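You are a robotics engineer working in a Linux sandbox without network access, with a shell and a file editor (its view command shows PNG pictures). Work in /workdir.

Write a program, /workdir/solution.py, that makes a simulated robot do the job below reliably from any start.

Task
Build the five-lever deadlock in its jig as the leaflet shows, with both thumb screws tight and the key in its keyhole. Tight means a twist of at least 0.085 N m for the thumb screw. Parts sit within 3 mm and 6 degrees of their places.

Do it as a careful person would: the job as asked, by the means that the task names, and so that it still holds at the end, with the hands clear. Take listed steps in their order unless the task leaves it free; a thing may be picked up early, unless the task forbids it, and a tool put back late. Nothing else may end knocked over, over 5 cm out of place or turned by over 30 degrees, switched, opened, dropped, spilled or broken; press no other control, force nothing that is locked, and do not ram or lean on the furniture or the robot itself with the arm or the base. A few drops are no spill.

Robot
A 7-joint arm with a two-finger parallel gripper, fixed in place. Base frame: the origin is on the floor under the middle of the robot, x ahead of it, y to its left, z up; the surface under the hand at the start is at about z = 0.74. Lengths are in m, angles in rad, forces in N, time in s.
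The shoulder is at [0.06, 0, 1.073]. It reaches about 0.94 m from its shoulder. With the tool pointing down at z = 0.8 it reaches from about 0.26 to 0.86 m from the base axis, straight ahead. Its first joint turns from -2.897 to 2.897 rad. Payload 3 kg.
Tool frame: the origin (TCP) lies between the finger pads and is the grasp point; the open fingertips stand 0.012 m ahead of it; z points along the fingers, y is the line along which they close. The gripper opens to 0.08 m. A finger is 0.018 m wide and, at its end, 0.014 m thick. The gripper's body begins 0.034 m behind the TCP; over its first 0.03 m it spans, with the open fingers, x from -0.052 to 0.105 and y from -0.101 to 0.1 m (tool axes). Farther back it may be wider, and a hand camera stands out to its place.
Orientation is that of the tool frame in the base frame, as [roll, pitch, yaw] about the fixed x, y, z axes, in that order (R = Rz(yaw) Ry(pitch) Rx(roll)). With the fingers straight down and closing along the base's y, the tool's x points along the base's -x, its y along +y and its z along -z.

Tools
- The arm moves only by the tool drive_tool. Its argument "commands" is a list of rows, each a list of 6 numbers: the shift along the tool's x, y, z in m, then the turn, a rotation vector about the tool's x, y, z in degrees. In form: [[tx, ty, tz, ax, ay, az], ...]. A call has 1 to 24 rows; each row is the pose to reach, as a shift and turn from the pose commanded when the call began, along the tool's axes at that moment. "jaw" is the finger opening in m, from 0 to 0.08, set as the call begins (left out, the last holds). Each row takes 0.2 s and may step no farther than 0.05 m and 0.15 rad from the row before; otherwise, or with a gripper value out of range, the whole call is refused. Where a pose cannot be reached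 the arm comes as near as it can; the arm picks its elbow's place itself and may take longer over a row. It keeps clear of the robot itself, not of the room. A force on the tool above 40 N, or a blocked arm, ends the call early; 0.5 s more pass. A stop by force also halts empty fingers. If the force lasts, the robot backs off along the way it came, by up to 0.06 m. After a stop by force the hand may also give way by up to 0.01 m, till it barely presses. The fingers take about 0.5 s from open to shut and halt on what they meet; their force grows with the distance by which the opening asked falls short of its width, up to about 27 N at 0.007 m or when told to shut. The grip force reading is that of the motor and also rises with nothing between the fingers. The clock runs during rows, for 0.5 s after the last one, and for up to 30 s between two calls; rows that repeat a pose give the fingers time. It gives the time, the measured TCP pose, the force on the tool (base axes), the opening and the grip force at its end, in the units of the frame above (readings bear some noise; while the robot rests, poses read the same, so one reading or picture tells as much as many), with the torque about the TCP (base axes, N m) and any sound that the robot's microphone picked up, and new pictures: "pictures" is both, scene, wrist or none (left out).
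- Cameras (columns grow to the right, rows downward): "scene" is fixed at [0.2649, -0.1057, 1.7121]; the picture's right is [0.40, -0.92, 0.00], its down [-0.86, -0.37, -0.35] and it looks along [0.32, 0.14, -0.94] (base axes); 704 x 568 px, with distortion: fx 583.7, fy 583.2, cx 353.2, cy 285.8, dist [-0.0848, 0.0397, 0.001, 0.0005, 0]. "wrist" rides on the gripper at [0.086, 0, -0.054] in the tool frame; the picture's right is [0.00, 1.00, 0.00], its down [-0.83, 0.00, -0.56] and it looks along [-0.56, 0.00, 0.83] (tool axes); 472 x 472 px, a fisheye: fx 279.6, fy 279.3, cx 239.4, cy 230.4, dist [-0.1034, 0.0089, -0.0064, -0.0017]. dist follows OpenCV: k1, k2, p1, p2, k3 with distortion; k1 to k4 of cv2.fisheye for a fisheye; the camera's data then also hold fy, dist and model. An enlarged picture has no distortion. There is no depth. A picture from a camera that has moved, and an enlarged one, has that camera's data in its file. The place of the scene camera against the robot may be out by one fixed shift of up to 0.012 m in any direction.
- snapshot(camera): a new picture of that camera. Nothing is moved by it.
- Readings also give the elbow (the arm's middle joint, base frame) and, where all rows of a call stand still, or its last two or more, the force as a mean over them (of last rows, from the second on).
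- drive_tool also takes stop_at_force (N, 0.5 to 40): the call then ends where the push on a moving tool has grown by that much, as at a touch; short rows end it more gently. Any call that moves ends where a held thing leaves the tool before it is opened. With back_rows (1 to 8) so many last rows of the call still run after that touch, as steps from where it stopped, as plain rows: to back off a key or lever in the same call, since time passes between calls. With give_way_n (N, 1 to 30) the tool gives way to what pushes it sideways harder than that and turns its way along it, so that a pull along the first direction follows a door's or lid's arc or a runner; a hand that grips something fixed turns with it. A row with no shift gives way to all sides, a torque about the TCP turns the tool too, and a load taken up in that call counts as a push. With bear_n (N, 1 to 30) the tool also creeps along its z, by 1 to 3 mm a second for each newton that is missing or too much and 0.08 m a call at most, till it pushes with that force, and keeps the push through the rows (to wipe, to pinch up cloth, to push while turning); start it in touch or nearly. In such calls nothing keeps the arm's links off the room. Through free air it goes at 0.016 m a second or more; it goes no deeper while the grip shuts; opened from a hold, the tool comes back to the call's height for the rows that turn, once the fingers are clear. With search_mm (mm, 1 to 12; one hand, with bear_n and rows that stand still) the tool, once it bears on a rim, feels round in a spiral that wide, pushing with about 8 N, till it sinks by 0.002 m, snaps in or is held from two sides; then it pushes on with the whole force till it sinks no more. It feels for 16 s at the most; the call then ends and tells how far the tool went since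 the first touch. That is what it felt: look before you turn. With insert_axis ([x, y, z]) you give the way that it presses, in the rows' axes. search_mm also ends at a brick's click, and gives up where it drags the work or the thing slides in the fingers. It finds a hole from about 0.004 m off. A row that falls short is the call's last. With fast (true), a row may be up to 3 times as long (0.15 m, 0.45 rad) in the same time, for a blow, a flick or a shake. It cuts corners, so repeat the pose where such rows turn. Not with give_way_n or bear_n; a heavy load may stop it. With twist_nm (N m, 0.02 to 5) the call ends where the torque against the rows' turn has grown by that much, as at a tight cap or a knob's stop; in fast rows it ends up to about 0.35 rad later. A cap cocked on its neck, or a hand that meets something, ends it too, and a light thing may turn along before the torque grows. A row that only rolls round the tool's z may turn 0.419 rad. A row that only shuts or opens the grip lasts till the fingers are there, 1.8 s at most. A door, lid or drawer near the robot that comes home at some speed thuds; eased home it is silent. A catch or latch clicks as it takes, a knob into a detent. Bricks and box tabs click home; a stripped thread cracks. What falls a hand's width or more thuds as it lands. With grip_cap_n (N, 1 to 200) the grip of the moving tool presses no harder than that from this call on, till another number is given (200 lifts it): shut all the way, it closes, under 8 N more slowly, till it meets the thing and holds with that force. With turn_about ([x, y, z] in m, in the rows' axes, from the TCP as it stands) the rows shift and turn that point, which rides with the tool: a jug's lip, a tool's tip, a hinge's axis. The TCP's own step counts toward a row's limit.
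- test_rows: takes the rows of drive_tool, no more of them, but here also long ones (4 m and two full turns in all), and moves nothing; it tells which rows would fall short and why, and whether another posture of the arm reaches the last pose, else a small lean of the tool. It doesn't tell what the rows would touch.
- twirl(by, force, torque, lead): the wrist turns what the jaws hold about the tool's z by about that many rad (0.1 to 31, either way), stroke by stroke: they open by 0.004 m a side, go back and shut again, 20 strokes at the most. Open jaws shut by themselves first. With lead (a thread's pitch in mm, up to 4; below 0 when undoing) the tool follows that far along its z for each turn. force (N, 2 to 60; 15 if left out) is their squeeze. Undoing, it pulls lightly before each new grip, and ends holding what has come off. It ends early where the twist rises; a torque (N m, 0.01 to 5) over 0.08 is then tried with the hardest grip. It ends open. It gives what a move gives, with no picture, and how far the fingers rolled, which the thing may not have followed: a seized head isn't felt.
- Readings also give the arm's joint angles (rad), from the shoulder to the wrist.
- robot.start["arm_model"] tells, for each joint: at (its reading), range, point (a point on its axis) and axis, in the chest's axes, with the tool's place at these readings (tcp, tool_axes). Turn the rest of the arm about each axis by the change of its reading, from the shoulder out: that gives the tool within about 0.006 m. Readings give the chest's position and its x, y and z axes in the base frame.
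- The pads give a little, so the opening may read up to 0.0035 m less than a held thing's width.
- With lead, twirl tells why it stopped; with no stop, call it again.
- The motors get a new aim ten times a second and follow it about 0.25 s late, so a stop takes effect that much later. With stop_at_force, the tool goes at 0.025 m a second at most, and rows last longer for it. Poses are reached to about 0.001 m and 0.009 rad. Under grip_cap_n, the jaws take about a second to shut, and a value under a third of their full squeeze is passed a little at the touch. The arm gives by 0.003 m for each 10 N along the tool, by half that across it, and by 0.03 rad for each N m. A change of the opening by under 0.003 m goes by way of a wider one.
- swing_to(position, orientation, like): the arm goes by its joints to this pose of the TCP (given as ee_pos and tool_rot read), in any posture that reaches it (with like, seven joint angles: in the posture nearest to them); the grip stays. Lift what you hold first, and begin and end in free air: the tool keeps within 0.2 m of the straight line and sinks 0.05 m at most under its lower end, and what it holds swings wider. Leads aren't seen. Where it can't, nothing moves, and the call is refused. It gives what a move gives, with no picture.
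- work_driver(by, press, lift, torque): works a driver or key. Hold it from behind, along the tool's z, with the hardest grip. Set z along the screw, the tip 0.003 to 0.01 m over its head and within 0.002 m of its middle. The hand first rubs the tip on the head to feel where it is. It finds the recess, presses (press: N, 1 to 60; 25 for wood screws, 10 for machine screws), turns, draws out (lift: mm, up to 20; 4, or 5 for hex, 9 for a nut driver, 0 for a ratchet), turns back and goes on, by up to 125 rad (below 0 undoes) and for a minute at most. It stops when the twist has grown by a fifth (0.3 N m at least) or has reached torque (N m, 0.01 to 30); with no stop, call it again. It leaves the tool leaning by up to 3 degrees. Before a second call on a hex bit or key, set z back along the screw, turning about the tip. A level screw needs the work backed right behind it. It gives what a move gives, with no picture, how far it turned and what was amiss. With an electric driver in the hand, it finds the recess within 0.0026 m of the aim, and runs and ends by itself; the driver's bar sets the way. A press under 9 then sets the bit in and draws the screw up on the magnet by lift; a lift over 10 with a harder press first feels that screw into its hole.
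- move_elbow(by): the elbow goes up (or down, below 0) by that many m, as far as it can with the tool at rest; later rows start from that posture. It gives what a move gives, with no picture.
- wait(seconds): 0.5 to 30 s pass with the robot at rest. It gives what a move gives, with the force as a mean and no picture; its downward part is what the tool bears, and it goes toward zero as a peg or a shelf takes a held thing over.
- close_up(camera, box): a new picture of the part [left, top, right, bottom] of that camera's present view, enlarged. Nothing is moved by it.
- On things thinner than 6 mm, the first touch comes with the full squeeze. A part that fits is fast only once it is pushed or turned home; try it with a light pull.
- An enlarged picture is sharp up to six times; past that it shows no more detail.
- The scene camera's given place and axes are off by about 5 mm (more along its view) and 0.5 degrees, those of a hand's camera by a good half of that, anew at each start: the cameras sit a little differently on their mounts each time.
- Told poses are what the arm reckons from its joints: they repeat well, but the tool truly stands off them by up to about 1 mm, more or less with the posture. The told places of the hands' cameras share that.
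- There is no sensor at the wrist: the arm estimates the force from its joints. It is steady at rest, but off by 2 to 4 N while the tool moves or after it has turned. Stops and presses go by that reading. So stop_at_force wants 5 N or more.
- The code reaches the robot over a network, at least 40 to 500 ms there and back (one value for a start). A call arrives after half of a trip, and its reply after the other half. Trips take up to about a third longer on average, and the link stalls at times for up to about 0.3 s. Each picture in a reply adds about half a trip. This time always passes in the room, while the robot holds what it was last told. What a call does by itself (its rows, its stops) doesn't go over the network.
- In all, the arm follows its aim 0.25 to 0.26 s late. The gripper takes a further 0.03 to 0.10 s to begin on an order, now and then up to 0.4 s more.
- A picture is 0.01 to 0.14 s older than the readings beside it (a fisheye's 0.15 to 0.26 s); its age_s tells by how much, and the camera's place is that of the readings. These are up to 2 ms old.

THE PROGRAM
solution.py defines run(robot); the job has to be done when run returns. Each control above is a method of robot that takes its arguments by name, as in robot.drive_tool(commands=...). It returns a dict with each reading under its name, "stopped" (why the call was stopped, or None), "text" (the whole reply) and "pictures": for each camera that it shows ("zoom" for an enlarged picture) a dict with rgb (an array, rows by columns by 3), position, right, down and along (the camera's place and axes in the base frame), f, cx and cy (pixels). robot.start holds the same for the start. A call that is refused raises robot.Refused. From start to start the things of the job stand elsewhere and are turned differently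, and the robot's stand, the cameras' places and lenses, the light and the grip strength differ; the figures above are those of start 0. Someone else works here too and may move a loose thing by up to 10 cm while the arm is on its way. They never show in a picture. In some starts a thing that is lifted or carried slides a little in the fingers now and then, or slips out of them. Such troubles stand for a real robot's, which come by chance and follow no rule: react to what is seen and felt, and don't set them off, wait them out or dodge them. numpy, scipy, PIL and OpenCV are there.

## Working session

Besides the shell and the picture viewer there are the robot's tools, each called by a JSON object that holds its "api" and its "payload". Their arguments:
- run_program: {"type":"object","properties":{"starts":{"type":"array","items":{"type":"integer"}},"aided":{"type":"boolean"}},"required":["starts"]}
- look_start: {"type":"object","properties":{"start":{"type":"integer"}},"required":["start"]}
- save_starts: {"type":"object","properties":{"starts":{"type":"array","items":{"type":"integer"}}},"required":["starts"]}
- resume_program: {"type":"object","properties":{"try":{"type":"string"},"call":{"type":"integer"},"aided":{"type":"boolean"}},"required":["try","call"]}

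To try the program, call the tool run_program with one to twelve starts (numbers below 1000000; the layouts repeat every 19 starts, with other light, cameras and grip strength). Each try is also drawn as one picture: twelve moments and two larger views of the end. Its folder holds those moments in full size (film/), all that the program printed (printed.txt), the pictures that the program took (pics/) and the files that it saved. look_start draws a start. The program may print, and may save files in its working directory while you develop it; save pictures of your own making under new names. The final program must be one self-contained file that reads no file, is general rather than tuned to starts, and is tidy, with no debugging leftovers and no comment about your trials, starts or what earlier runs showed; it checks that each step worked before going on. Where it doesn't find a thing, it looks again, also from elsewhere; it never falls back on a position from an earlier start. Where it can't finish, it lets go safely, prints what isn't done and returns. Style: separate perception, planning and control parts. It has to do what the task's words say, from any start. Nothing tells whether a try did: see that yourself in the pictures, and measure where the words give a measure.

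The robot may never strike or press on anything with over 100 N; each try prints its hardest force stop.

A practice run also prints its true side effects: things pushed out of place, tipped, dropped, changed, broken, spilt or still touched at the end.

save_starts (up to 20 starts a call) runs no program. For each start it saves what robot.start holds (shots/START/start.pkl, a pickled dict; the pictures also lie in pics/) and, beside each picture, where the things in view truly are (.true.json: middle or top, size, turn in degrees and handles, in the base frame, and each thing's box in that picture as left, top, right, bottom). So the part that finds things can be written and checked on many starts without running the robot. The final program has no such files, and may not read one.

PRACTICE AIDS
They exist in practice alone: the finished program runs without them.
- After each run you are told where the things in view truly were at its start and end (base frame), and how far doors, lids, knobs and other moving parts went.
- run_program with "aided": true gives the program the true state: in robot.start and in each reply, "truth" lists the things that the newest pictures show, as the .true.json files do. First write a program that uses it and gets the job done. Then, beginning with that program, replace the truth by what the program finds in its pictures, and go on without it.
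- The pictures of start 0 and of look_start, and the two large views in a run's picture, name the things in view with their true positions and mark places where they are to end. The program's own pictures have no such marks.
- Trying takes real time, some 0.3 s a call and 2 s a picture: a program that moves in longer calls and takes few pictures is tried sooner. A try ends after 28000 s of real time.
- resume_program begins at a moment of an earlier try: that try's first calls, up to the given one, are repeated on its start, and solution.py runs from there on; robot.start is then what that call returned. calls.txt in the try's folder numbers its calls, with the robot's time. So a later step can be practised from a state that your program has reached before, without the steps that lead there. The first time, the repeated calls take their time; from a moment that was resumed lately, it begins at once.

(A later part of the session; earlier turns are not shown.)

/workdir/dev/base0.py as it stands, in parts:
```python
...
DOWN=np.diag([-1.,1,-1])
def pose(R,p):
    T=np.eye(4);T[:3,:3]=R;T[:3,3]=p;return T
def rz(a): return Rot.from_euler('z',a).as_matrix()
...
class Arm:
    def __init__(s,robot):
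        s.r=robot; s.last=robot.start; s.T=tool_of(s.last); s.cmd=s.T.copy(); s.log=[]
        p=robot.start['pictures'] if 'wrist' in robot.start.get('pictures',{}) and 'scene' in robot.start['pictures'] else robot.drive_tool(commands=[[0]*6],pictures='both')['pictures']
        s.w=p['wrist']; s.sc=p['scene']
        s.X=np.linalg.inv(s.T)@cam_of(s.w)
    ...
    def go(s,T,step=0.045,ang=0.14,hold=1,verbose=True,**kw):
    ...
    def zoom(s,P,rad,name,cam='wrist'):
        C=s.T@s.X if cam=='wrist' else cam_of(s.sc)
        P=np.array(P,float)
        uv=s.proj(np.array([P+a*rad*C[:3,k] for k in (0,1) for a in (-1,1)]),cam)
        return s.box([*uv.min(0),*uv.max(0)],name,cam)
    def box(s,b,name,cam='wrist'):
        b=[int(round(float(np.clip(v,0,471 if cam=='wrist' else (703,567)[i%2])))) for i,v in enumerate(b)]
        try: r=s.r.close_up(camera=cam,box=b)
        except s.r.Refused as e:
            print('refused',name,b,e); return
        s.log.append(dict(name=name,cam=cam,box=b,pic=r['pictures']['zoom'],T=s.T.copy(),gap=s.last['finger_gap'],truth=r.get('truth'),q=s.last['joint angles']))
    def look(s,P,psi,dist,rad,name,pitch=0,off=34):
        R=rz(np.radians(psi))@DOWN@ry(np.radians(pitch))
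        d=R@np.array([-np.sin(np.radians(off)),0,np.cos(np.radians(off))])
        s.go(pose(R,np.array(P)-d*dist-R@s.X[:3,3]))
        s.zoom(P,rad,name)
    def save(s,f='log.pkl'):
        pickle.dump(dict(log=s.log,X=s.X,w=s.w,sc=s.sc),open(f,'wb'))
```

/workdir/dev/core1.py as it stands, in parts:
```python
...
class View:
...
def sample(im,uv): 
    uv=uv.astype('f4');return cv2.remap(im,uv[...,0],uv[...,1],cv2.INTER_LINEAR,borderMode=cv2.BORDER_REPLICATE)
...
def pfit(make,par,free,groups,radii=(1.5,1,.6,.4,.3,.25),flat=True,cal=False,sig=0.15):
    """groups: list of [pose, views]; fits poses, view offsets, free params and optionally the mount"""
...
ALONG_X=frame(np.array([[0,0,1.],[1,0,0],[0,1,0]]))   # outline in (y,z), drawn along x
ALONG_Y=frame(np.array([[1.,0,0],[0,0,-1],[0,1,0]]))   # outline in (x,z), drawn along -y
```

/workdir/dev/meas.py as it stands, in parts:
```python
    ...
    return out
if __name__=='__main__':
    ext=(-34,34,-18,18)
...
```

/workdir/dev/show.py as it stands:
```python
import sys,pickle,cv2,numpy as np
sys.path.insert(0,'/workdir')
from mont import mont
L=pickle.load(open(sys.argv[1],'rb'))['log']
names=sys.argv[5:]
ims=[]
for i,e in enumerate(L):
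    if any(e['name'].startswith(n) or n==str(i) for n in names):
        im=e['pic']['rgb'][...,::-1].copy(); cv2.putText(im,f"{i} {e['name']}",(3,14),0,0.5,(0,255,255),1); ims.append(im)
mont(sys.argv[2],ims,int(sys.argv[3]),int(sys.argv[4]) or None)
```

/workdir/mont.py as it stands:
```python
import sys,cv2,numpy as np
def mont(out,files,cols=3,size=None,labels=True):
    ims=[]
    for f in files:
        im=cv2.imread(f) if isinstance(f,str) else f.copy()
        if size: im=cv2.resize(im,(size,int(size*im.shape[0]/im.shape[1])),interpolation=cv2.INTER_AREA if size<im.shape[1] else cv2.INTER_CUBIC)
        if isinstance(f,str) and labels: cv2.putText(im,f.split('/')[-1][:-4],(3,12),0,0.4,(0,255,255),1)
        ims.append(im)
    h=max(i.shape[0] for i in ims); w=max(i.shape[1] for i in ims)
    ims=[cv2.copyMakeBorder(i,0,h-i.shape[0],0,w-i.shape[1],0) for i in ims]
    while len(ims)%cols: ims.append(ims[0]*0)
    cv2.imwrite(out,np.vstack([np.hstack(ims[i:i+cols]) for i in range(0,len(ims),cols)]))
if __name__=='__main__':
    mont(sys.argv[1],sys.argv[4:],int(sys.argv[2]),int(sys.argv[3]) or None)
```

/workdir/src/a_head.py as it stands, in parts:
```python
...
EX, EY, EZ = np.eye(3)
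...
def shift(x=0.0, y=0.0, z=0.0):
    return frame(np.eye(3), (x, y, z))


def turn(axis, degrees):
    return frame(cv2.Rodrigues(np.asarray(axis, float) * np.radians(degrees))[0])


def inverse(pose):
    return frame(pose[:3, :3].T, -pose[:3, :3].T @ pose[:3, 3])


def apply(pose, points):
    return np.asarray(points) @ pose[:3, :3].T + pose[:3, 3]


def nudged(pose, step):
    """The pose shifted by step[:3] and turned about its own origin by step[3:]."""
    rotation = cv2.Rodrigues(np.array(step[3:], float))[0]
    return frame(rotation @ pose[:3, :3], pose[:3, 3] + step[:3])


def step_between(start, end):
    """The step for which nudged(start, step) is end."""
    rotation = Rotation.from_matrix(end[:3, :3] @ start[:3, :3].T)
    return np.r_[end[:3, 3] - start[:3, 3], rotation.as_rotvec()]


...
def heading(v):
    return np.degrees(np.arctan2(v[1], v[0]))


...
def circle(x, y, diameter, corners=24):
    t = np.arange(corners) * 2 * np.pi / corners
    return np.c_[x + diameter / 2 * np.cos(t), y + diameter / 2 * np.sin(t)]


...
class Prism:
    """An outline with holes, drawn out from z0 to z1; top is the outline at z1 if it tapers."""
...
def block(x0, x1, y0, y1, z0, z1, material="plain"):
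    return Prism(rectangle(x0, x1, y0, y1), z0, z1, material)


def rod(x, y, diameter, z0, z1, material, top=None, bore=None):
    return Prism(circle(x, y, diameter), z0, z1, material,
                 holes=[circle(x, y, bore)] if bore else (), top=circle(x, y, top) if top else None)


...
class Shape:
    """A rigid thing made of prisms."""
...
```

View /workdir/pics/a.png

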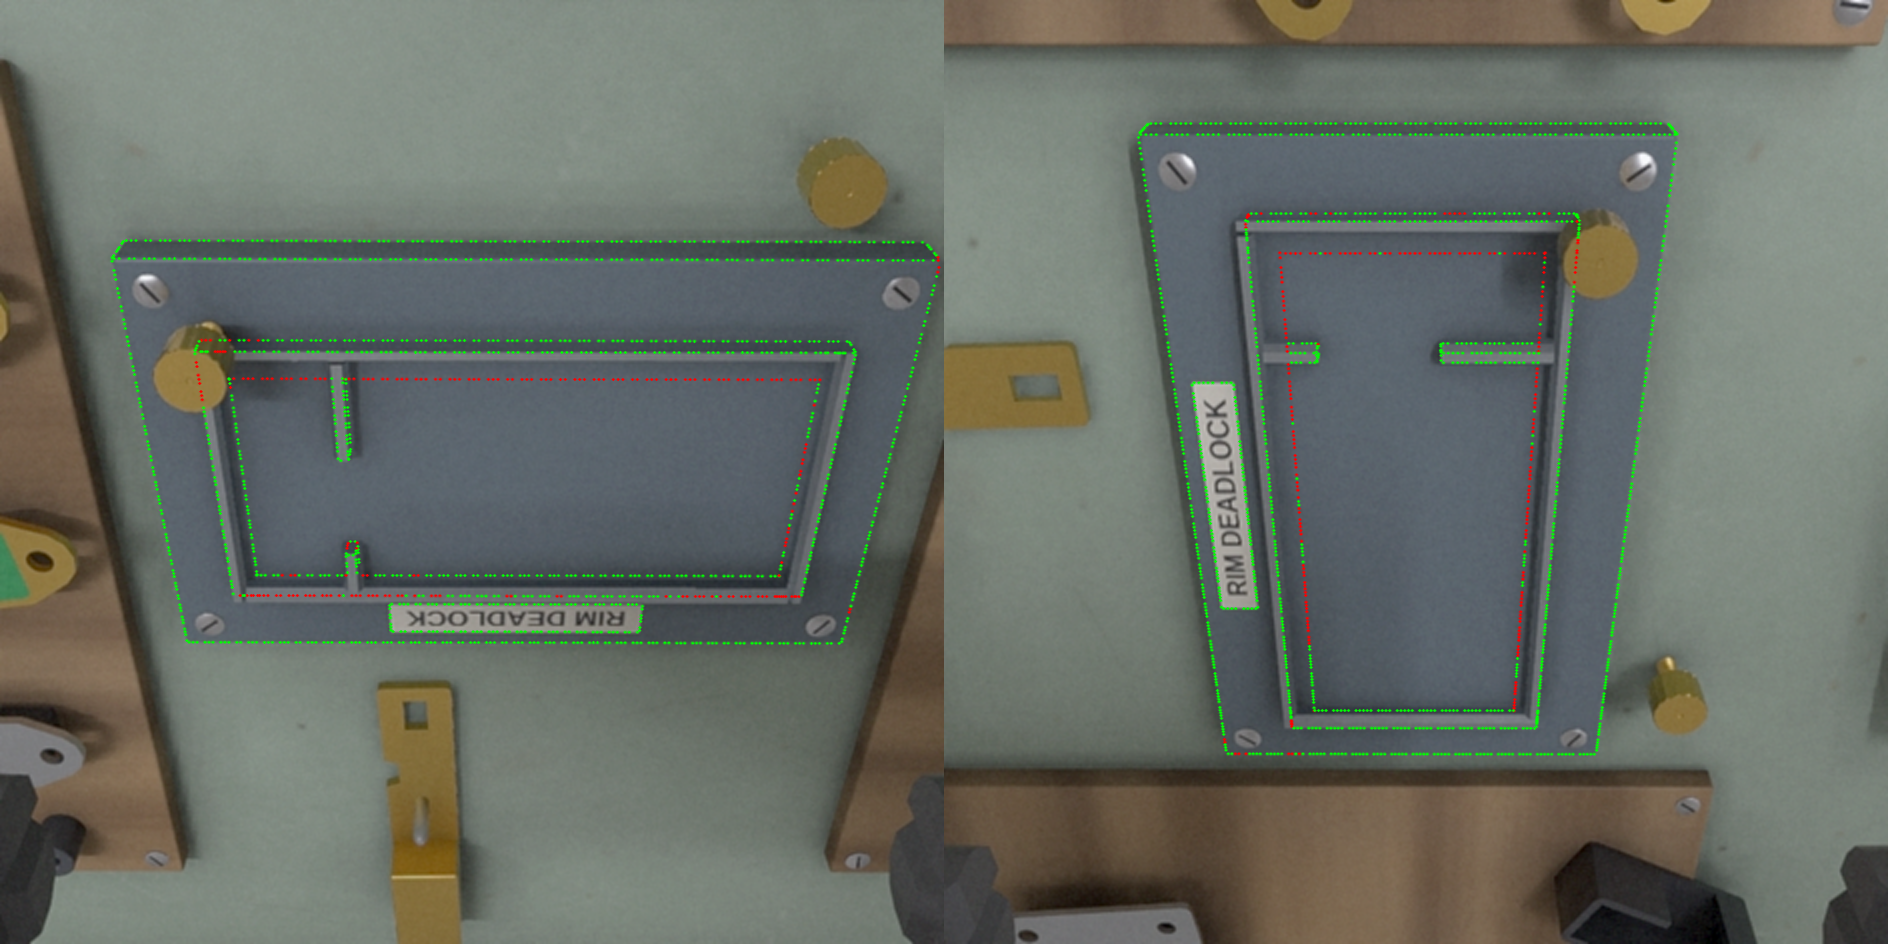

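```bash
cd /workdir; cat dev/base0.py > solution.py; cat >> solution.py <<'EOF'
def run(robot):
    a=Arm(robot)
    def P(psi,p): return pose(rz(np.radians(psi))@DOWN,np.array(p)/1e3)
    def fing(n,r=0.02,z=0.002): a.zoom((a.T@[0,0,z,1])[:3],r,n)
    a.go(P(0,[520,0,900]))
    for g in (0.0,0.014,0.04):
        a.go(a.cmd,jaw=g,hold=4); fing('fingers%d'%(g*1000),0.02+g/2)
    a.go(a.cmd,jaw=0.08,hold=4)
    C1,C2=[0.634,0.132,0.752],[0.628,0.018,0.752]
    for psi,off in ((0,10),(0,45),(90,42),(-90,42),(-90,5)):
        a.look(C1,psi,0.16,0.014,'railA',0,off); a.zoom([0.536,0.125,0.75],0.016,'screw')
        a.look(C2,psi,0.16,0.022,'railB',0,off); a.zoom([0.57,0.003,0.761],0.016,'screwB')
    # screw
    a.go(P(0,[536,125,830]),jaw=0.03); a.go(P(0,[536,125,766]),step=0.02); fing('g_screw0')
    a.go(a.cmd,jaw=0.0,hold=4); fing('g_screw1'); a.go(P(0,[536,125,830])); fing('g_screw2',z=0.012)
    a.go(P(0,[536,125,769]),step=0.02);a.go(P(0,[536,125,766]),step=0.001); a.go(a.cmd,jaw=0.04,hold=3); fing('g_screw3',z=0.012);a.go(P(0,[536,125,860]))
    # lever
    a.go(P(-90,[563.5,-140,860]),jaw=0.04); a.go(P(-90,[563.5,-140,769.5]),step=0.02); fing('g_lever0',0.035,0.012)
    a.go(a.cmd,jaw=0.0,hold=4); fing('g_lever1',0.035,0.012); a.go(P(-90,[563.5,-140,830])); fing('g_lever2',0.035,0.012)
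    a.zoom([0.564,-0.152,0.755],0.035,'rest'); a.go(P(-90,[520,-110,840]));a.zoom([0.564,-0.152,0.755],0.035,'rest');a.go(P(-90,[600,-180,850]));a.zoom([0.564,-0.152,0.755],0.035,'rest')
    a.go(P(-90,[480,-100,850]));fing('g_lever3',0.035,0.012);a.go(P(-90,[480,-100,754]),step=0.02);a.go(a.cmd,jaw=0.04,hold=3);a.go(P(-90,[480,-100,860]))
    # cover
    a.go(P(-84.65,[697.6,258,860]),jaw=0.075);a.go(P(-84.65,[697.6,258,768]),step=0.02);a.go(a.cmd,jaw=0.0,hold=4);a.go(P(-84.65,[697.6,258,880]));fing('g_cover',0.06,0.012)
    a.zoom([0.708,0.266,0.755],0.06,'crest');a.go(P(-84.65,[620,200,900]));a.zoom([0.708,0.266,0.755],0.06,'crest')
    a.go(P(-84.65,[420,260,900]));a.go(P(-84.65,[420,260,754]),step=0.02);a.go(a.cmd,jaw=0.08,hold=3);a.go(P(-84.65,[420,260,900]))
    for psi,off in ((-90,20),(0,5),(90,25)):
        a.look([0.64,0.26,0.748],psi,0.36,0.15,'ltray',0,off); a.look([0.64,-0.11,0.748],psi,0.36,0.15,'rtray',0,off)
    for p in ([550,-200,1100],[600,200,1100],[600,0,1150]):
        a.go(P(0,p)); a.box([120,100,350,330],'wide')
    # key
    a.go(P(0,[736,-157,880]),jaw=0.03);a.go(P(0,[736,-157,816]),step=0.02);a.go(a.cmd,jaw=0.0,hold=4);a.go(P(0,[736,-157,880]),step=0.01)
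    a.go(P(0,[450,-50,880]));fing('g_key',0.04,0.03);fing('g_key',0.016,0.055)
    a.go(P(0,[400,-100,815]));a.go(a.cmd,jaw=0.08,hold=6);a.go(P(0,[400,-100,900]))
    for psi,off in ((0,5),(-90,25),(90,25)):
        a.look([0.4,-0.1,0.745],psi,0.25,0.08,'lkey',0,off)
        k=[t for t in a.log[-1]['truth'] if t['name']=='lever key'][0]; print(k)
        a.zoom(k['centre'],0.04,'lkey')
    a.save()
EOF
```

```text
(no output)
```

{"api": "run_program", "payload": {"starts": [0], "aided": true}}

```text
start 0: the program ran to its end; ended at 166 s after 116 calls; force stops 0; side effects: none; picture: runs/005_start0/film.png
truly, at the start (base frame, m): lock case middle [0.44, 0.089, 0.753], turned 95.0 degrees; bolt keep middle [0.531, 0.212, 0.758], turned 61.0 degrees; dead bolt middle [0.731, 0.043, 0.749], turned 2.0 degrees; red lever middle [0.626, -0.147, 0.759], turned -89.0 degrees; white lever middle [0.565, -0.063, 0.759], turned -86.0 degrees; blue lever middle [0.69, -0.149, 0.759], turned -90.0 degrees; black lever middle [0.566, -0.149, 0.759], turned -90.0 degrees; green lever middle [0.628, -0.061, 0.759], turned -82.0 degrees; spacer plate middle [0.688, -0.073, 0.759], turned -90.0 degrees; cover plate middle [0.698, 0.257, 0.759], turned -85.0 degrees; lever key middle [0.736, -0.157, 0.784], turned -90.0 degrees; thumb screw middle [0.536, 0.125, 0.75], turned -53.0 degrees; thumb screw middle [0.57, 0.003, 0.761], turned 55.0 degrees; locking bar middle [0.576, 0.443, 0.76], turned -90.0 degrees
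truly, at the end (base frame, m): lock case middle [0.44, 0.089, 0.753], turned 95.0 degrees; bolt keep middle [0.531, 0.212, 0.758], turned 61.0 degrees; dead bolt middle [0.731, 0.043, 0.749], turned 2.0 degrees; red lever middle [0.626, -0.147, 0.759], turned -89.0 degrees; white lever middle [0.565, -0.063, 0.759], turned -86.0 degrees; blue lever middle [0.69, -0.149, 0.759], turned -90.0 degrees; black lever middle [0.481, -0.109, 0.741], turned -90.0 degrees; green lever middle [0.628, -0.061, 0.759], turned -82.0 degrees; spacer plate middle [0.688, -0.073, 0.759], turned -90.0 degrees; cover plate middle [0.42, 0.259, 0.741], turned -85.0 degrees; lever key middle [0.4, -0.1, 0.776], turned -90.0 degrees; thumb screw middle [0.536, 0.126, 0.751], turned -53.0 degrees; thumb screw middle [0.57, 0.003, 0.761], turned 55.0 degrees; detent ring middle [0.426, -0.252, 0.752], turned -90.0 degrees; face cap middle [0.496, -0.264, 0.753], turned -90.0 degrees; contact rotor middle [0.426, -0.308, 0.757], turned -90.0 degrees
.0, 1.1503] err mm [-0.3  0.   0.3] mrad [1.6 2.  0.6] F [-0.3, 0.6, -0.8] gap 0.08 0.0 q [0.916, -0.108, -0.88, 1.943, -0.086, 1.271, 0.065] None
go t=136.8 p [0.7352, -0.1569, 0.8797] err mm [-0.8  0.1 -0.3] mrad [1.6 2.  1.6] F [-0.3, 0.5, -0.6] gap 0.0297 0.1 q [0.321, 0.799, -0.682, 1.585, 0.581, 0.972, -0.552] None
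go t=138.7 p [0.7354, -0.157, 0.8159] err mm [-0.6  0.  -0.1] mrad [1.6 2.  1.6] F [-1.4, -1.7, 1.5] gap 0.0297 0.1 q [0.29, 0.908, -0.635, 1.567, 0.649, 0.888, -0.585] None
go t=140.6 p [0.7354, -0.157, 0.816] err mm [-0.6  0.   0. ] mrad [1.6 0.  1.6] F [-2.0, -1.9, 1.2] gap 0.0037 27.1 q [0.29, 0.908, -0.635, 1.567, 0.649, 0.887, -0.585] None
go t=143.0 p [0.736, -0.1564, 0.8801] err mm [0.  0.6 0.1] mrad [1.6 0.  1.6] F [-0.5, -0.6, -3.9] gap 0.0037 27.3 q [0.319, 0.799, -0.681, 1.583, 0.579, 0.97, -0.55] None
go t=145.5 p [0.45, -0.0498, 0.88] err mm [0.  0.2 0. ] mrad [-1.6  2.   1.6] F [-1.1, -0.5, -1.9] gap 0.0037 26.9 q [0.88, -0.133, -1.056, 2.744, -0.258, 0.478, 0.056] None
go t=147.9 p [0.3998, -0.0999, 0.8152] err mm [-0.2  0.1  0.2] mrad [-3.6 -0.   1.6] F [-1.5, -0.6, -0.1] gap 0.0037 26.8 q [0.754, 0.152, -0.906, 2.834, 0.508, 0.241, -0.644] None
go t=150.5 p [0.3999, -0.0999, 0.8153] err mm [-0.1  0.1  0.3] mrad [-3.6 -0.   1.6] F [-2.6, -0.2, -0.1] gap 0.08 0.2 q [0.752, 0.152, -0.906, 2.834, 0.506, 0.243, -0.644] None
go t=152.4 p [0.3993, -0.1, 0.8999] err mm [-0.7  0.  -0.1] mrad [ 0.6 -0.  -1.6] F [-1.8, -0.6, -1.9] gap 0.08 0.1 q [0.59, -0.394, -1.0, 2.836, -0.599, 0.613, 0.136] None
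go t=154.0 p [0.4653, -0.1002, 0.9396] err mm [ 0.19  0.93 -0.05] mrad [ 0.6 -0.  -1.6] F [-1.0, -1.0, -1.6] gap 0.08 0.1 q [0.766, -0.318, -1.049, 2.63, -0.424, 0.721, 0.068] None
{'name': 'lever key', 'centre': [0.4, -0.1, 0.776], 'size': [0.009, 0.026, 0.073], 'yaw': -90.0, 'tilt': 0, 'foot_top_z': [0.74, 0.813]}
go t=158.2 p [0.3995, -0.0808, 0.9168] err mm [ 0.63  0.44 -0.38] mrad [ 5.  -1.6 -5.8] F [-0.3, 2.2, -4.0] gap 0.08 0.0 q [0.323, -0.375, -0.639, 2.862, -0.377, 0.62, 1.604] None
{'name': 'lever key', 'centre': [0.4, -0.1, 0.776], 'size': [0.009, 0.026, 0.073], 'yaw': -90.0, 'tilt': 0, 'foot_top_z': [0.74, 0.813]}
go t=164.7 p [0.401, -0.1183, 0.917] err mm [-0.13  0.46 -0.18] mrad [ 0.   1.6 -4.2] F [-3.3, -0.3, 2.9] gap 0.08 0.0 q [0.798, -0.709, -1.265, 2.763, -0.93, 0.887, -1.244] None
{'name': 'lever key', 'centre': [0.4, -0.1, 0.776], 'size': [0.009, 0.026, 0.073], 'yaw': -90.0, 'tilt': 0, 'foot_top_z': [0.74, 0.813]}
```

```bash
cd /workdir && grep -o "p \[.*\] err\|gap [0-9.]* [0-9.]*\|stopped.*" runs/005*/printed.txt | grep -v "^p" | uniq | tr '\n' ';'; python3 dev/show.py runs/005_start0/log.pkl pics/a.png 5 380 rail g_ rest; 
```

```text
gap 0.08 0.1;gap 0.0 19.3;gap 0.0139 0.2;gap 0.04 0.0;gap 0.08 0.0;gap 0.08 0.1;gap 0.08 0.0;gap 0.08 0.1;gap 0.0295 0.1;gap 0.0295 0.0;gap 0.013 26.5;gap 0.013 26.9;gap 0.013 26.8;gap 0.013 27.4;gap 0.04 0.0;gap 0.04 0.2;gap 0.04 0.1;gap 0.0231 26.1;gap 0.0231 27.4;gap 0.0231 26.8;gap 0.0231 27.5;gap 0.0231 27.3;gap 0.04 0.1;gap 0.04 0.0;gap 0.0751 0.0;gap 0.0751 0.1;gap 0.0592 26.7;gap 0.0592 26.8;gap 0.0592 26.7;gap 0.0592 26.9;gap 0.0592 27.2;gap 0.08 0.1;gap 0.08 0.0;gap 0.08 0.1;gap 0.08 0.0;gap 0.08 0.2;gap 0.08 0.0;gap 0.08 0.1;gap 0.08 0.0;gap 0.0297 0.1;gap 0.0037 27.1;gap 0.0037 27.3;gap 0.0037 26.9;gap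 0.0037 26.8;gap 0.08 0.2;gap 0.08 0.1;gap 0.08 0.0;
```

View /workdir/pics/a.png

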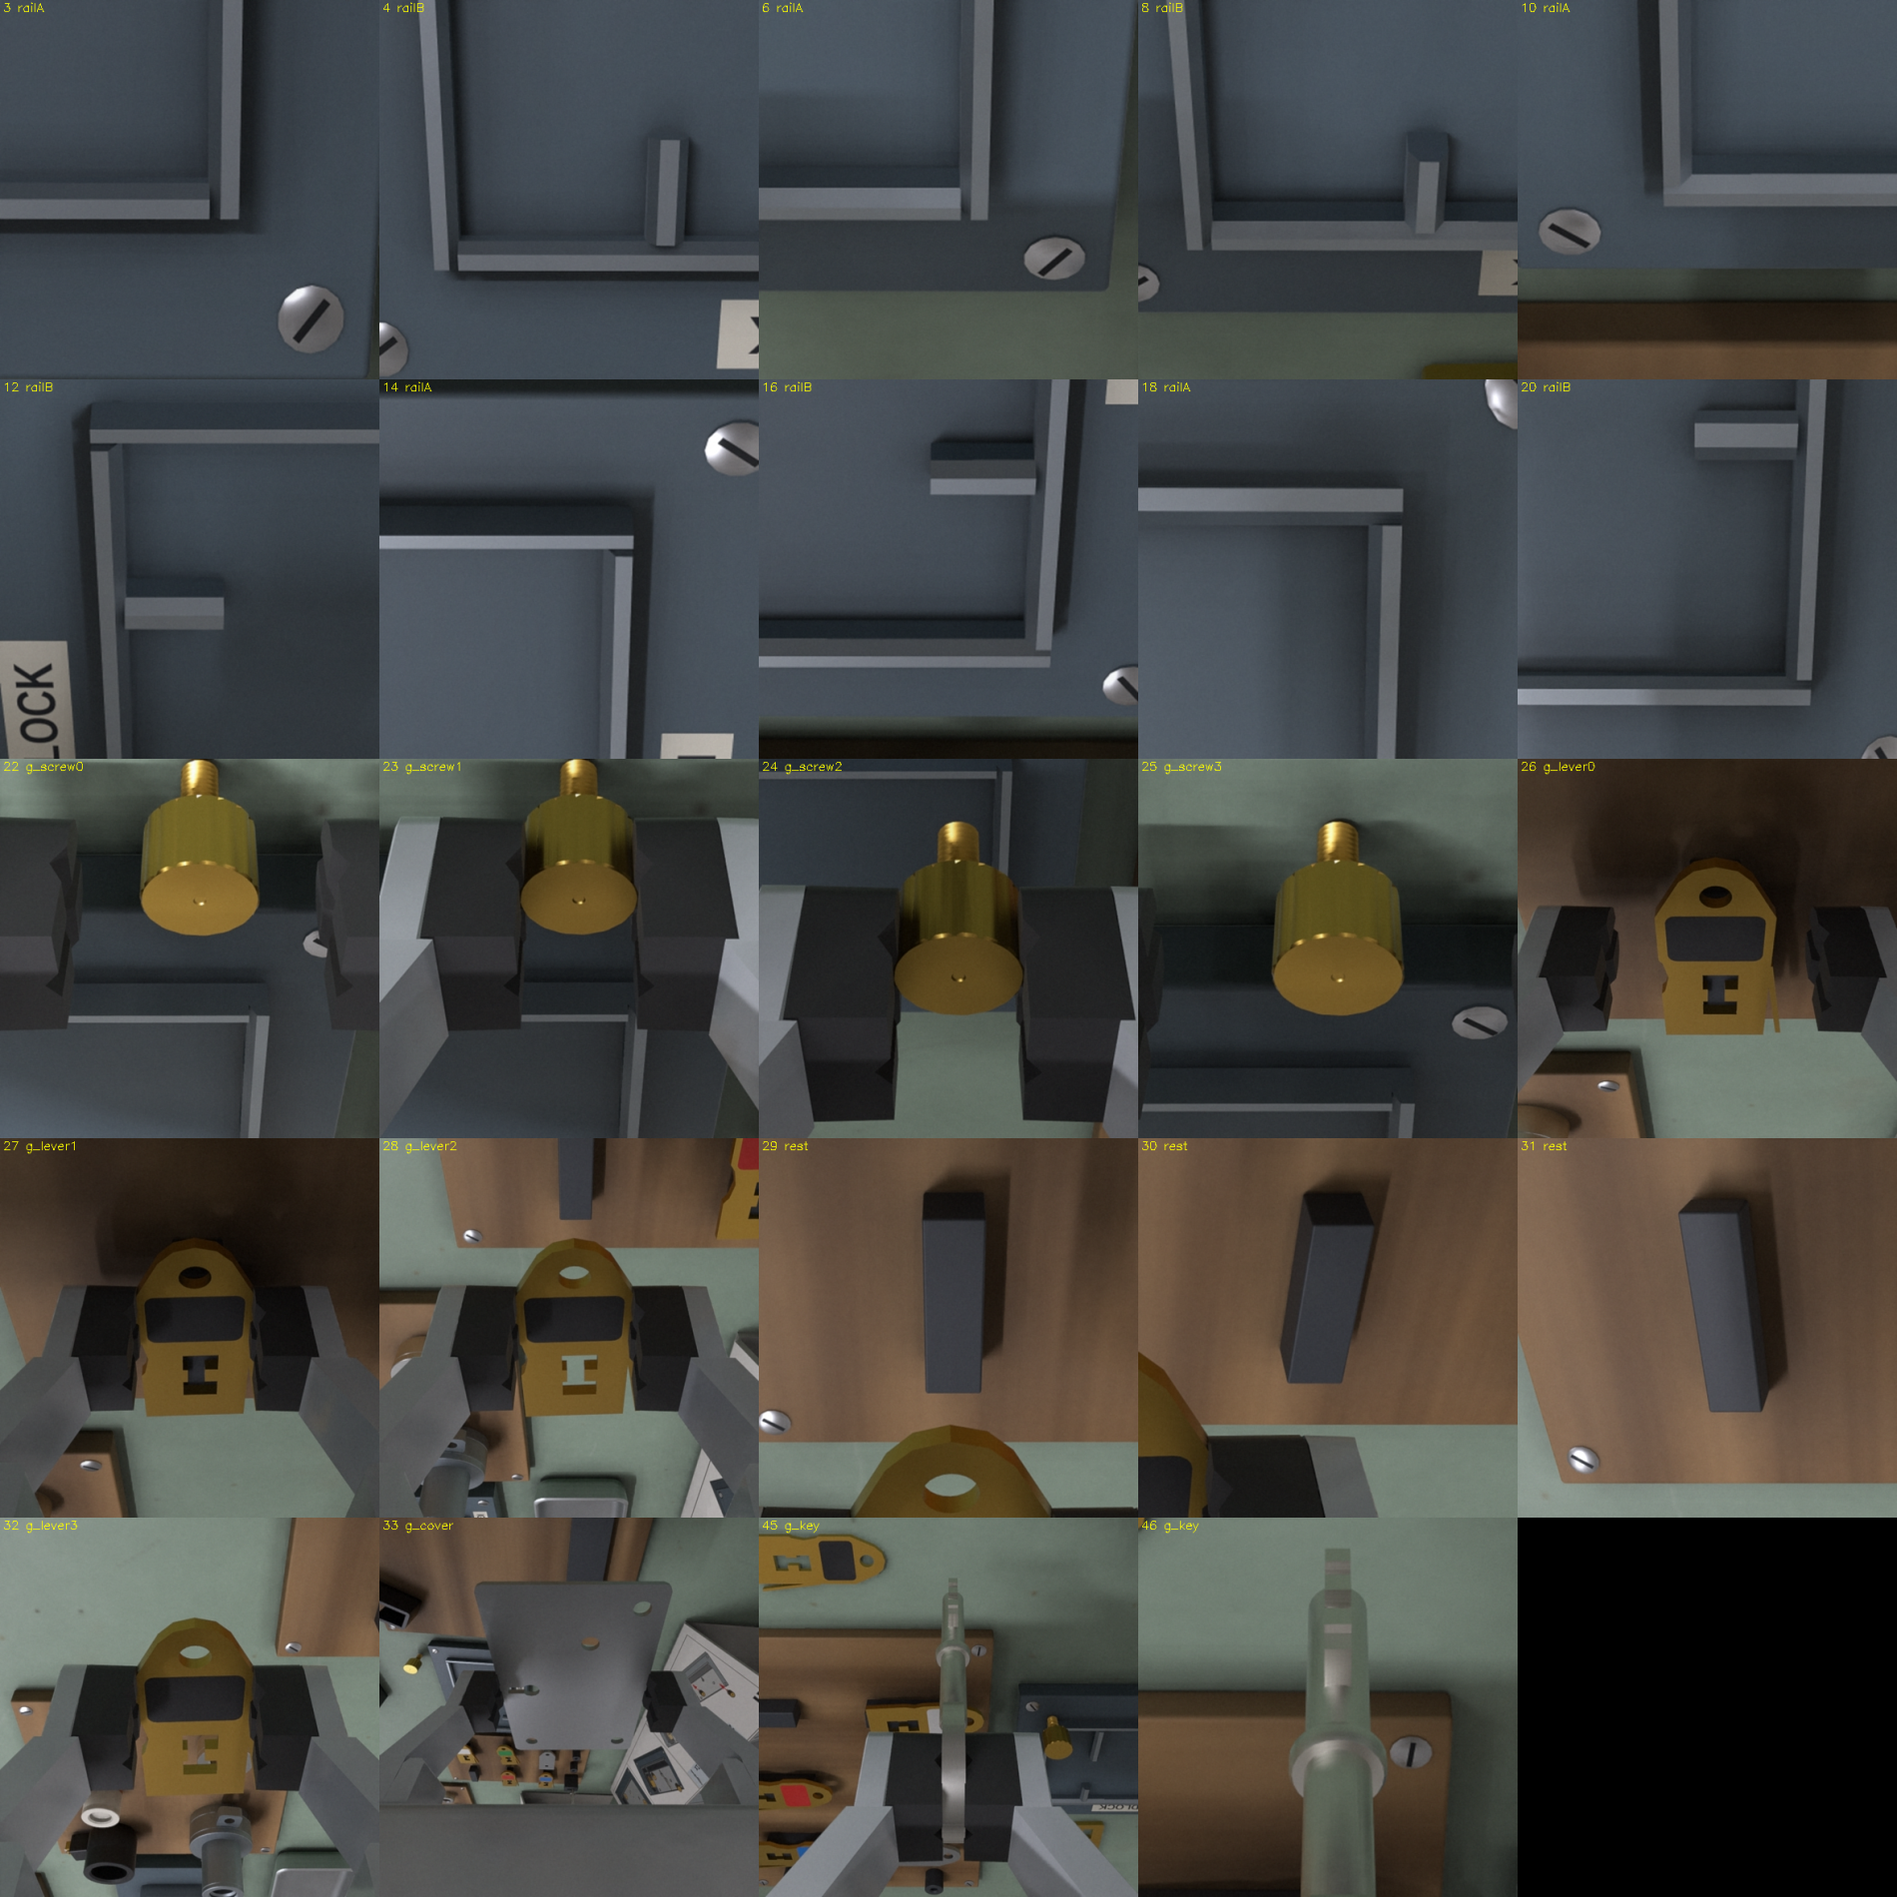

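```bash
cd /workdir && python3 dev/show.py runs/005_start0/log.pkl pics/a.png 4 0 crest 36 37 42 43 44 48 50 52 0 1
```

```text
(no output)
```

View /workdir/pics/a.png

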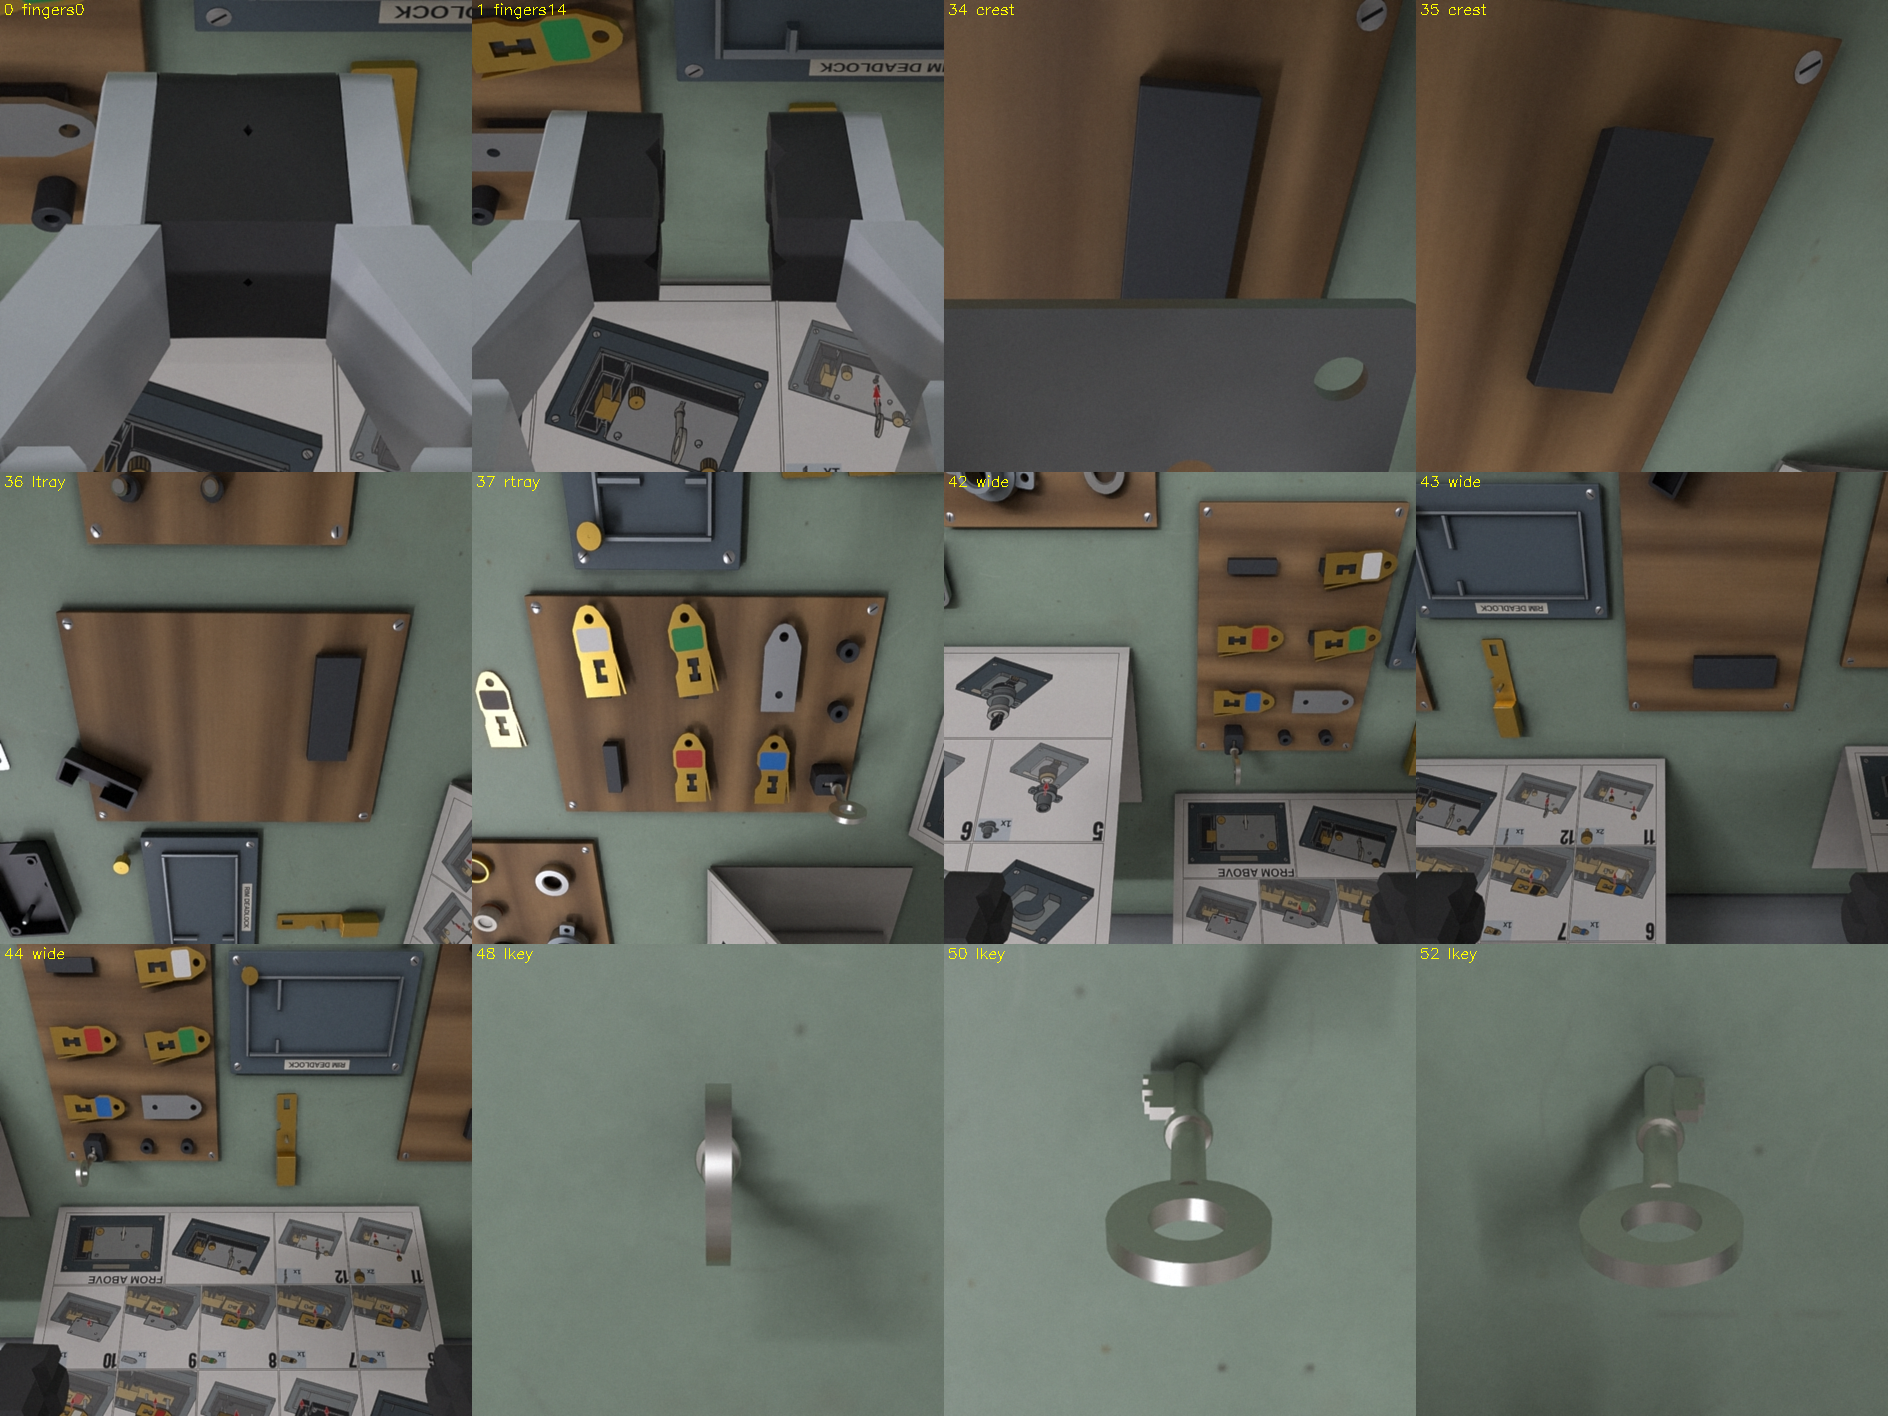

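```bash
cd /workdir/dev && cat > fit3.py <<'EOF'
from core1 import *
L3=pickle.load(open('/workdir/runs/003_start0/log.pkl','rb'))['log'];D5=pickle.load(open('/workdir/runs/005_start0/log.pkl','rb'));L5=D5['log'];dX=np.load('dX1.npy')
dX0=np.load('dX0.npy');dX0[:3,3]*=1e3
dX=nudged(dX,step_between(dX,dX0)/2)
V=lambda n,L=L3:[View(e['pic'],dX) for e in L if e['name']==n]
def jig(x0,x1,y0,y1,lx0,lx1,ly0,ly1,lz,gx0,gx1,gy,w,h,c,ch,dx0,dx1,dy0,dy1,t,sx0,sx1,sy0,sy1,sd):
    def prof(u,s): return [(u,0),(u+s*w,0),(u+s*w,h),(u+s*c,h),(u,h-ch)]
    dv=[(dx0,0),(dx1,0),(dx1,h-ch),(dx1-c,h),(dx0+c,h),(dx0,h-ch)]
    return Shape(block(x0,x1,y0,y1,-t,0),block(lx0,lx1,ly0,ly1,lz-.1,lz),
      Prism(prof(gy,1),gx0,gx1,'r',pose=ALONG_X),Prism(prof(-gy,-1),gx0,gx1,'r',pose=ALONG_X),
      Prism(prof(gx0,-1),-gy-w,gy+w,'r',pose=ALONG_Y),Prism(prof(gx1,1),-gy-w,gy+w,'r',pose=ALONG_Y),
      Prism(dv,-dy0,gy,'r',pose=ALONG_Y),Prism(dv,-gy,-dy1,'r',pose=ALONG_Y),*[rod(x,y,sd,0,.3,'s') for x in(sx0,sx1) for y in(sy0,sy1)])
p=dict(x0=-67.3,x1=98.2,y0=-51,y1=52.7,lx0=-15.8,lx1=46.4,ly0=39.4,ly1=48.5,lz=0.2,gx0=-50.6,gx1=80.6,gy=30.6,w=3.5,h=5,c=1.7,ch=2,dx0=51,dx1=57,dy0=-6,dy1=19,t=10,sx0=-61,sx1=91.5,sy0=-44.5,sy1=46,sd=7)
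vs=V('jig')+V('railA',L5)+V('railB',L5);g=[[shift(604.3,83.8,749.4)@turn(EZ,-90),vs]]
ims=pfit(jig,p,[k for k in p if k not in('gx0',)],g,radii=(.8,.7,.6,.5,.4,.3,.3))
J=g[0][0]
def screw(d,sl,hd,h): return Shape(rod(0,0,d,0,sl,'b'),rod(0,0,hd,sl,h,'b'),spacing=.5)
p=dict(d=5,sl=9,hd=14,h=21)
i2=pfit(screw,p,list(p),[[shift(536,125,739.5),V('screw',L5)]],radii=(1,.8,.6,.4,.3))
def key(d,cz0,cz1,cd,bz,bd,bi,bt,w,y1,z0,z1):
    return Shape(rod(0,0,d,0,bz-bd/2+1,'s'),rod(0,0,cd,cz0,cz1,'s'),Prism(circle(0,bz,bd,32),-bt/2,bt/2,'s',[circle(0,bz,bi)],pose=ALONG_X),block(-w/2,w/2,y1,0,z0,z1),spacing=.7)
p=dict(d=6,cz0=24,cz1=26,cd=9,bz=60,bd=26,bi=13,bt=4,w=2.8,y1=-8.5,z0=5,z1=17)
i3=pfit(key,p,[k for k in p if k!='w'],[[shift(399.6,-99.6,739.5)@turn(EZ,-90),V('lkey',L5)[1::2]],[shift(736,-157,747.5)@turn(EZ,-90),V('key')]],radii=(1.5,1,.8,.6,.4,.3),flat=False)
mont('../pics/a.png',[ims[-4],i2[1],i3[1],i3[4],i3[5],ims[1]],3,630)
def plate(a,b,t): return Shape(block(-a,a,-b,b,0,t),spacing=2)
print('rel to jig',J[:3,3])
def rel(g): print('  rel',apply(inverse(J),g[0][0][:3,3]))
for n,c,p in(('ltray',(640,247),dict(a=73,b=108,t=8)),('rtray',(642,-111),dict(a=74,b=108,t=8)),('rest',(564,-156),dict(a=20,b=5.5,t=10)),('crest',(708,266),dict(a=36,b=13,t=10))):
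    g=[[shift(*c,739.5 if 'tray' in n else 747.5)@turn(EZ,-90),V(n,L5)[-1:] if n=='crest' else V(n,L5)]]
    pfit(plate,p,['a','b'],g,radii=(8,8,6,4,3,2,1,.7));rel(g)
def hold(d,h,b): return Shape(rod(0,0,d,0,h,'d',bore=b),spacing=.5)
for c in((733,-55),(733,-100)):
    g=[[shift(*c,747.5),V('holders')]];pfit(hold,dict(d=13,h=10,b=6),['d','h','b'],g,radii=(6,4,3,2,1,.7,.4));rel(g)
def kh(a,b,h,c): return Shape(Prism([(a,b-c),(a-c,b),(c-a,b),(-a,b-c),(-a,c-b),(c-a,-b),(a-c,-b),(a,c-b)],0,h,'d'))
g=[[shift(733,-157,747.5)@turn(EZ,-90),V('key')]];pfit(kh,dict(a=8.5,b=12,h=20,c=2),['a','b','h','c'],g,radii=(3,3,2,1,.7,.4));rel(g)
EOF
python3 fit3.py; cat > lay.py <<'EOF'
from core1 import *
import json
def truth(i):
    T={}
    for c in ('scene','wrist'):
        for t in json.load(open(f'/workdir/shots/{i}/pics/000_{c}.true.json'))['things']: T[(t['name'],tuple(t['centre']))]=t
    return list(T.values())
def station(i):
    k=[t for t in truth(i) if t['name']=='lever key'][0]
    return shift(k['centre'][0]*1e3,k['centre'][1]*1e3,750)@turn(EZ,k['yaw'])@shift(-240.8,-131.8,0)
if __name__=='__main__':
  ims=[]
  for i in range(19):
    J=station(i);print(i,J[:2,3].round(),round(heading(J[:3,0])),[(t['name'],apply(inverse(J),np.array(t['centre'])*1e3).round(),t['size']) for t in truth(i) if 'leaf' in t['name']])
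    p=pickle.load(open(f'/workdir/shots/{i}/start.pkl','rb'))['pictures']['scene'];v=View(p)
    X,Y=np.meshgrid(np.arange(-450,550,2.),np.arange(320,-380,-2.));q=apply(inverse(v.pose)@J,np.stack([X,Y,X*0-10],-1))
    u=cv2.projectPoints(q.reshape(-1,3),np.zeros(3),np.zeros(3),np.array([[p['f'],0,p['cx']],[0,p['fy'],p['cy']],[0,0,1]]),p['dist'])[0].reshape(*X.shape,2)
    im=sample(p['rgb'][...,::-1].copy(),u)
    for x in range(-400,550,100):
        for y in range(-300,320,100): cv2.drawMarker(im,((x+450)//2,(320-y)//2),(0,0,255),0,5)
    cv2.putText(im,str(i),(5,340),0,.6,(0,255,255));ims.append(im)
  mont('../pics/b.png',ims,4)
EOF
python3 lay.py
```

```text
med 0.114 offs rms 0.23 {'x0': -67.65, 'x1': 97.89, 'y0': -52.01, 'y1': 51.72, 'lx0': -16.08, 'lx1': 46.09, 'ly0': 38.42, 'ly1': 47.55, 'lz': 0.64, 'gx1': 80.29, 'gy': 31.34, 'w': 2.48, 'h': 5.14, 'c': 2.0, 'ch': 1.67, 'dx0': 50.36, 'dx1': 56.41, 'dy0': -6.97, 'dy1': 19.04, 't': 9.22, 'sx0': -61.14, 'sx1': 91.08, 'sy0': -45.05, 'sy1': 45.07, 'sd': 7.14}
    [605.35  83.54 749.13] -90.03 0.0
med 0.057 offs rms 0.21 {'d': 5.03, 'sl': 8.61, 'hd': 13.79, 'h': 20.06}
    [535.39 125.87 740.61] -4.86 0.0
med 0.033 offs rms 0.12 {'d': 6.03, 'cz0': 23.11, 'cz1': 25.65, 'cd': 8.42, 'bz': 57.97, 'bd': 26.03, 'bi': 12.92, 'bt': 4.09, 'y1': -8.54, 'z0': 0.28, 'z1': 16.35}
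    [399.21 -98.78 741.3 ] -89.86 0.01
    [ 735.11 -156.28  749.76] -90.03 0.02
rel to jig [605.35  83.54 749.13]
med 0.391 offs rms 23.09 {'a': 90.38, 'b': 142.33}
    [640.17 217.47 632.79] -90.48 0.0
  rel [-133.95   34.76 -116.34]
med 0.288 offs rms 5.31 {'a': 84.17, 'b': 120.94}
    [ 645.49 -111.41  695.83] -90.07 0.0
  rel [194.93  40.23 -53.3 ]
med 0.043 offs rms 2.08 {'a': 19.82, 'b': 5.35}
    [ 563.26 -149.04  748.5 ] -89.98 0.0
  rel [232.59 -41.99  -0.63]
med 0.021 offs rms 0.0 {'a': 39.77, 'b': 15.65}
    [712.37 266.01 737.63] -89.96 0.0
  rel [-182.52  106.93  -11.49]
med 0.034 offs rms 0.07 {'d': 13.02, 'h': 11.62, 'b': 13.02}
    [732.07 -61.23 748.07] -57.1 0.0
  rel [144.71 126.79  -1.06]
med 0.038 offs rms 0.09 {'d': 13.02, 'h': 11.56, 'b': 4.76}
    [ 732.1  -103.21  748.08] -21.09 0.0
  rel [186.68 126.83  -1.04]
med 0.021 offs rms 0.12 {'a': 9.02, 'b': 12.01, 'h': 19.91, 'c': 2.0}
    [ 732.11 -156.25  747.99] -90.06 0.0
  rel [239.73 126.87  -1.14]
0 [604.  84.] -90 []
1 [333. 593.] -45 []
2 [404. 592.] -45 []
3 [604. -16.] -90 []
4 [333. 593.] -45 []
5 [604. 134.] -90 []
6 [554. 184.] -90 []
7 [604. -16.] -90 []
8 [368. 628.] -45 []
9 [439. 487.] -45 []
10 [604.  34.] -90 []
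11 [439. 557.] -45 []
12 [ 487. -368.] -135 []
13 [604. 134.] -90 []
14 [510. 487.] -45 []
15 [439. 487.] -45 []
16 [404. 522.] -45 []
17 [474. 522.] -45 []
18 [604. -16.] -90 []
```

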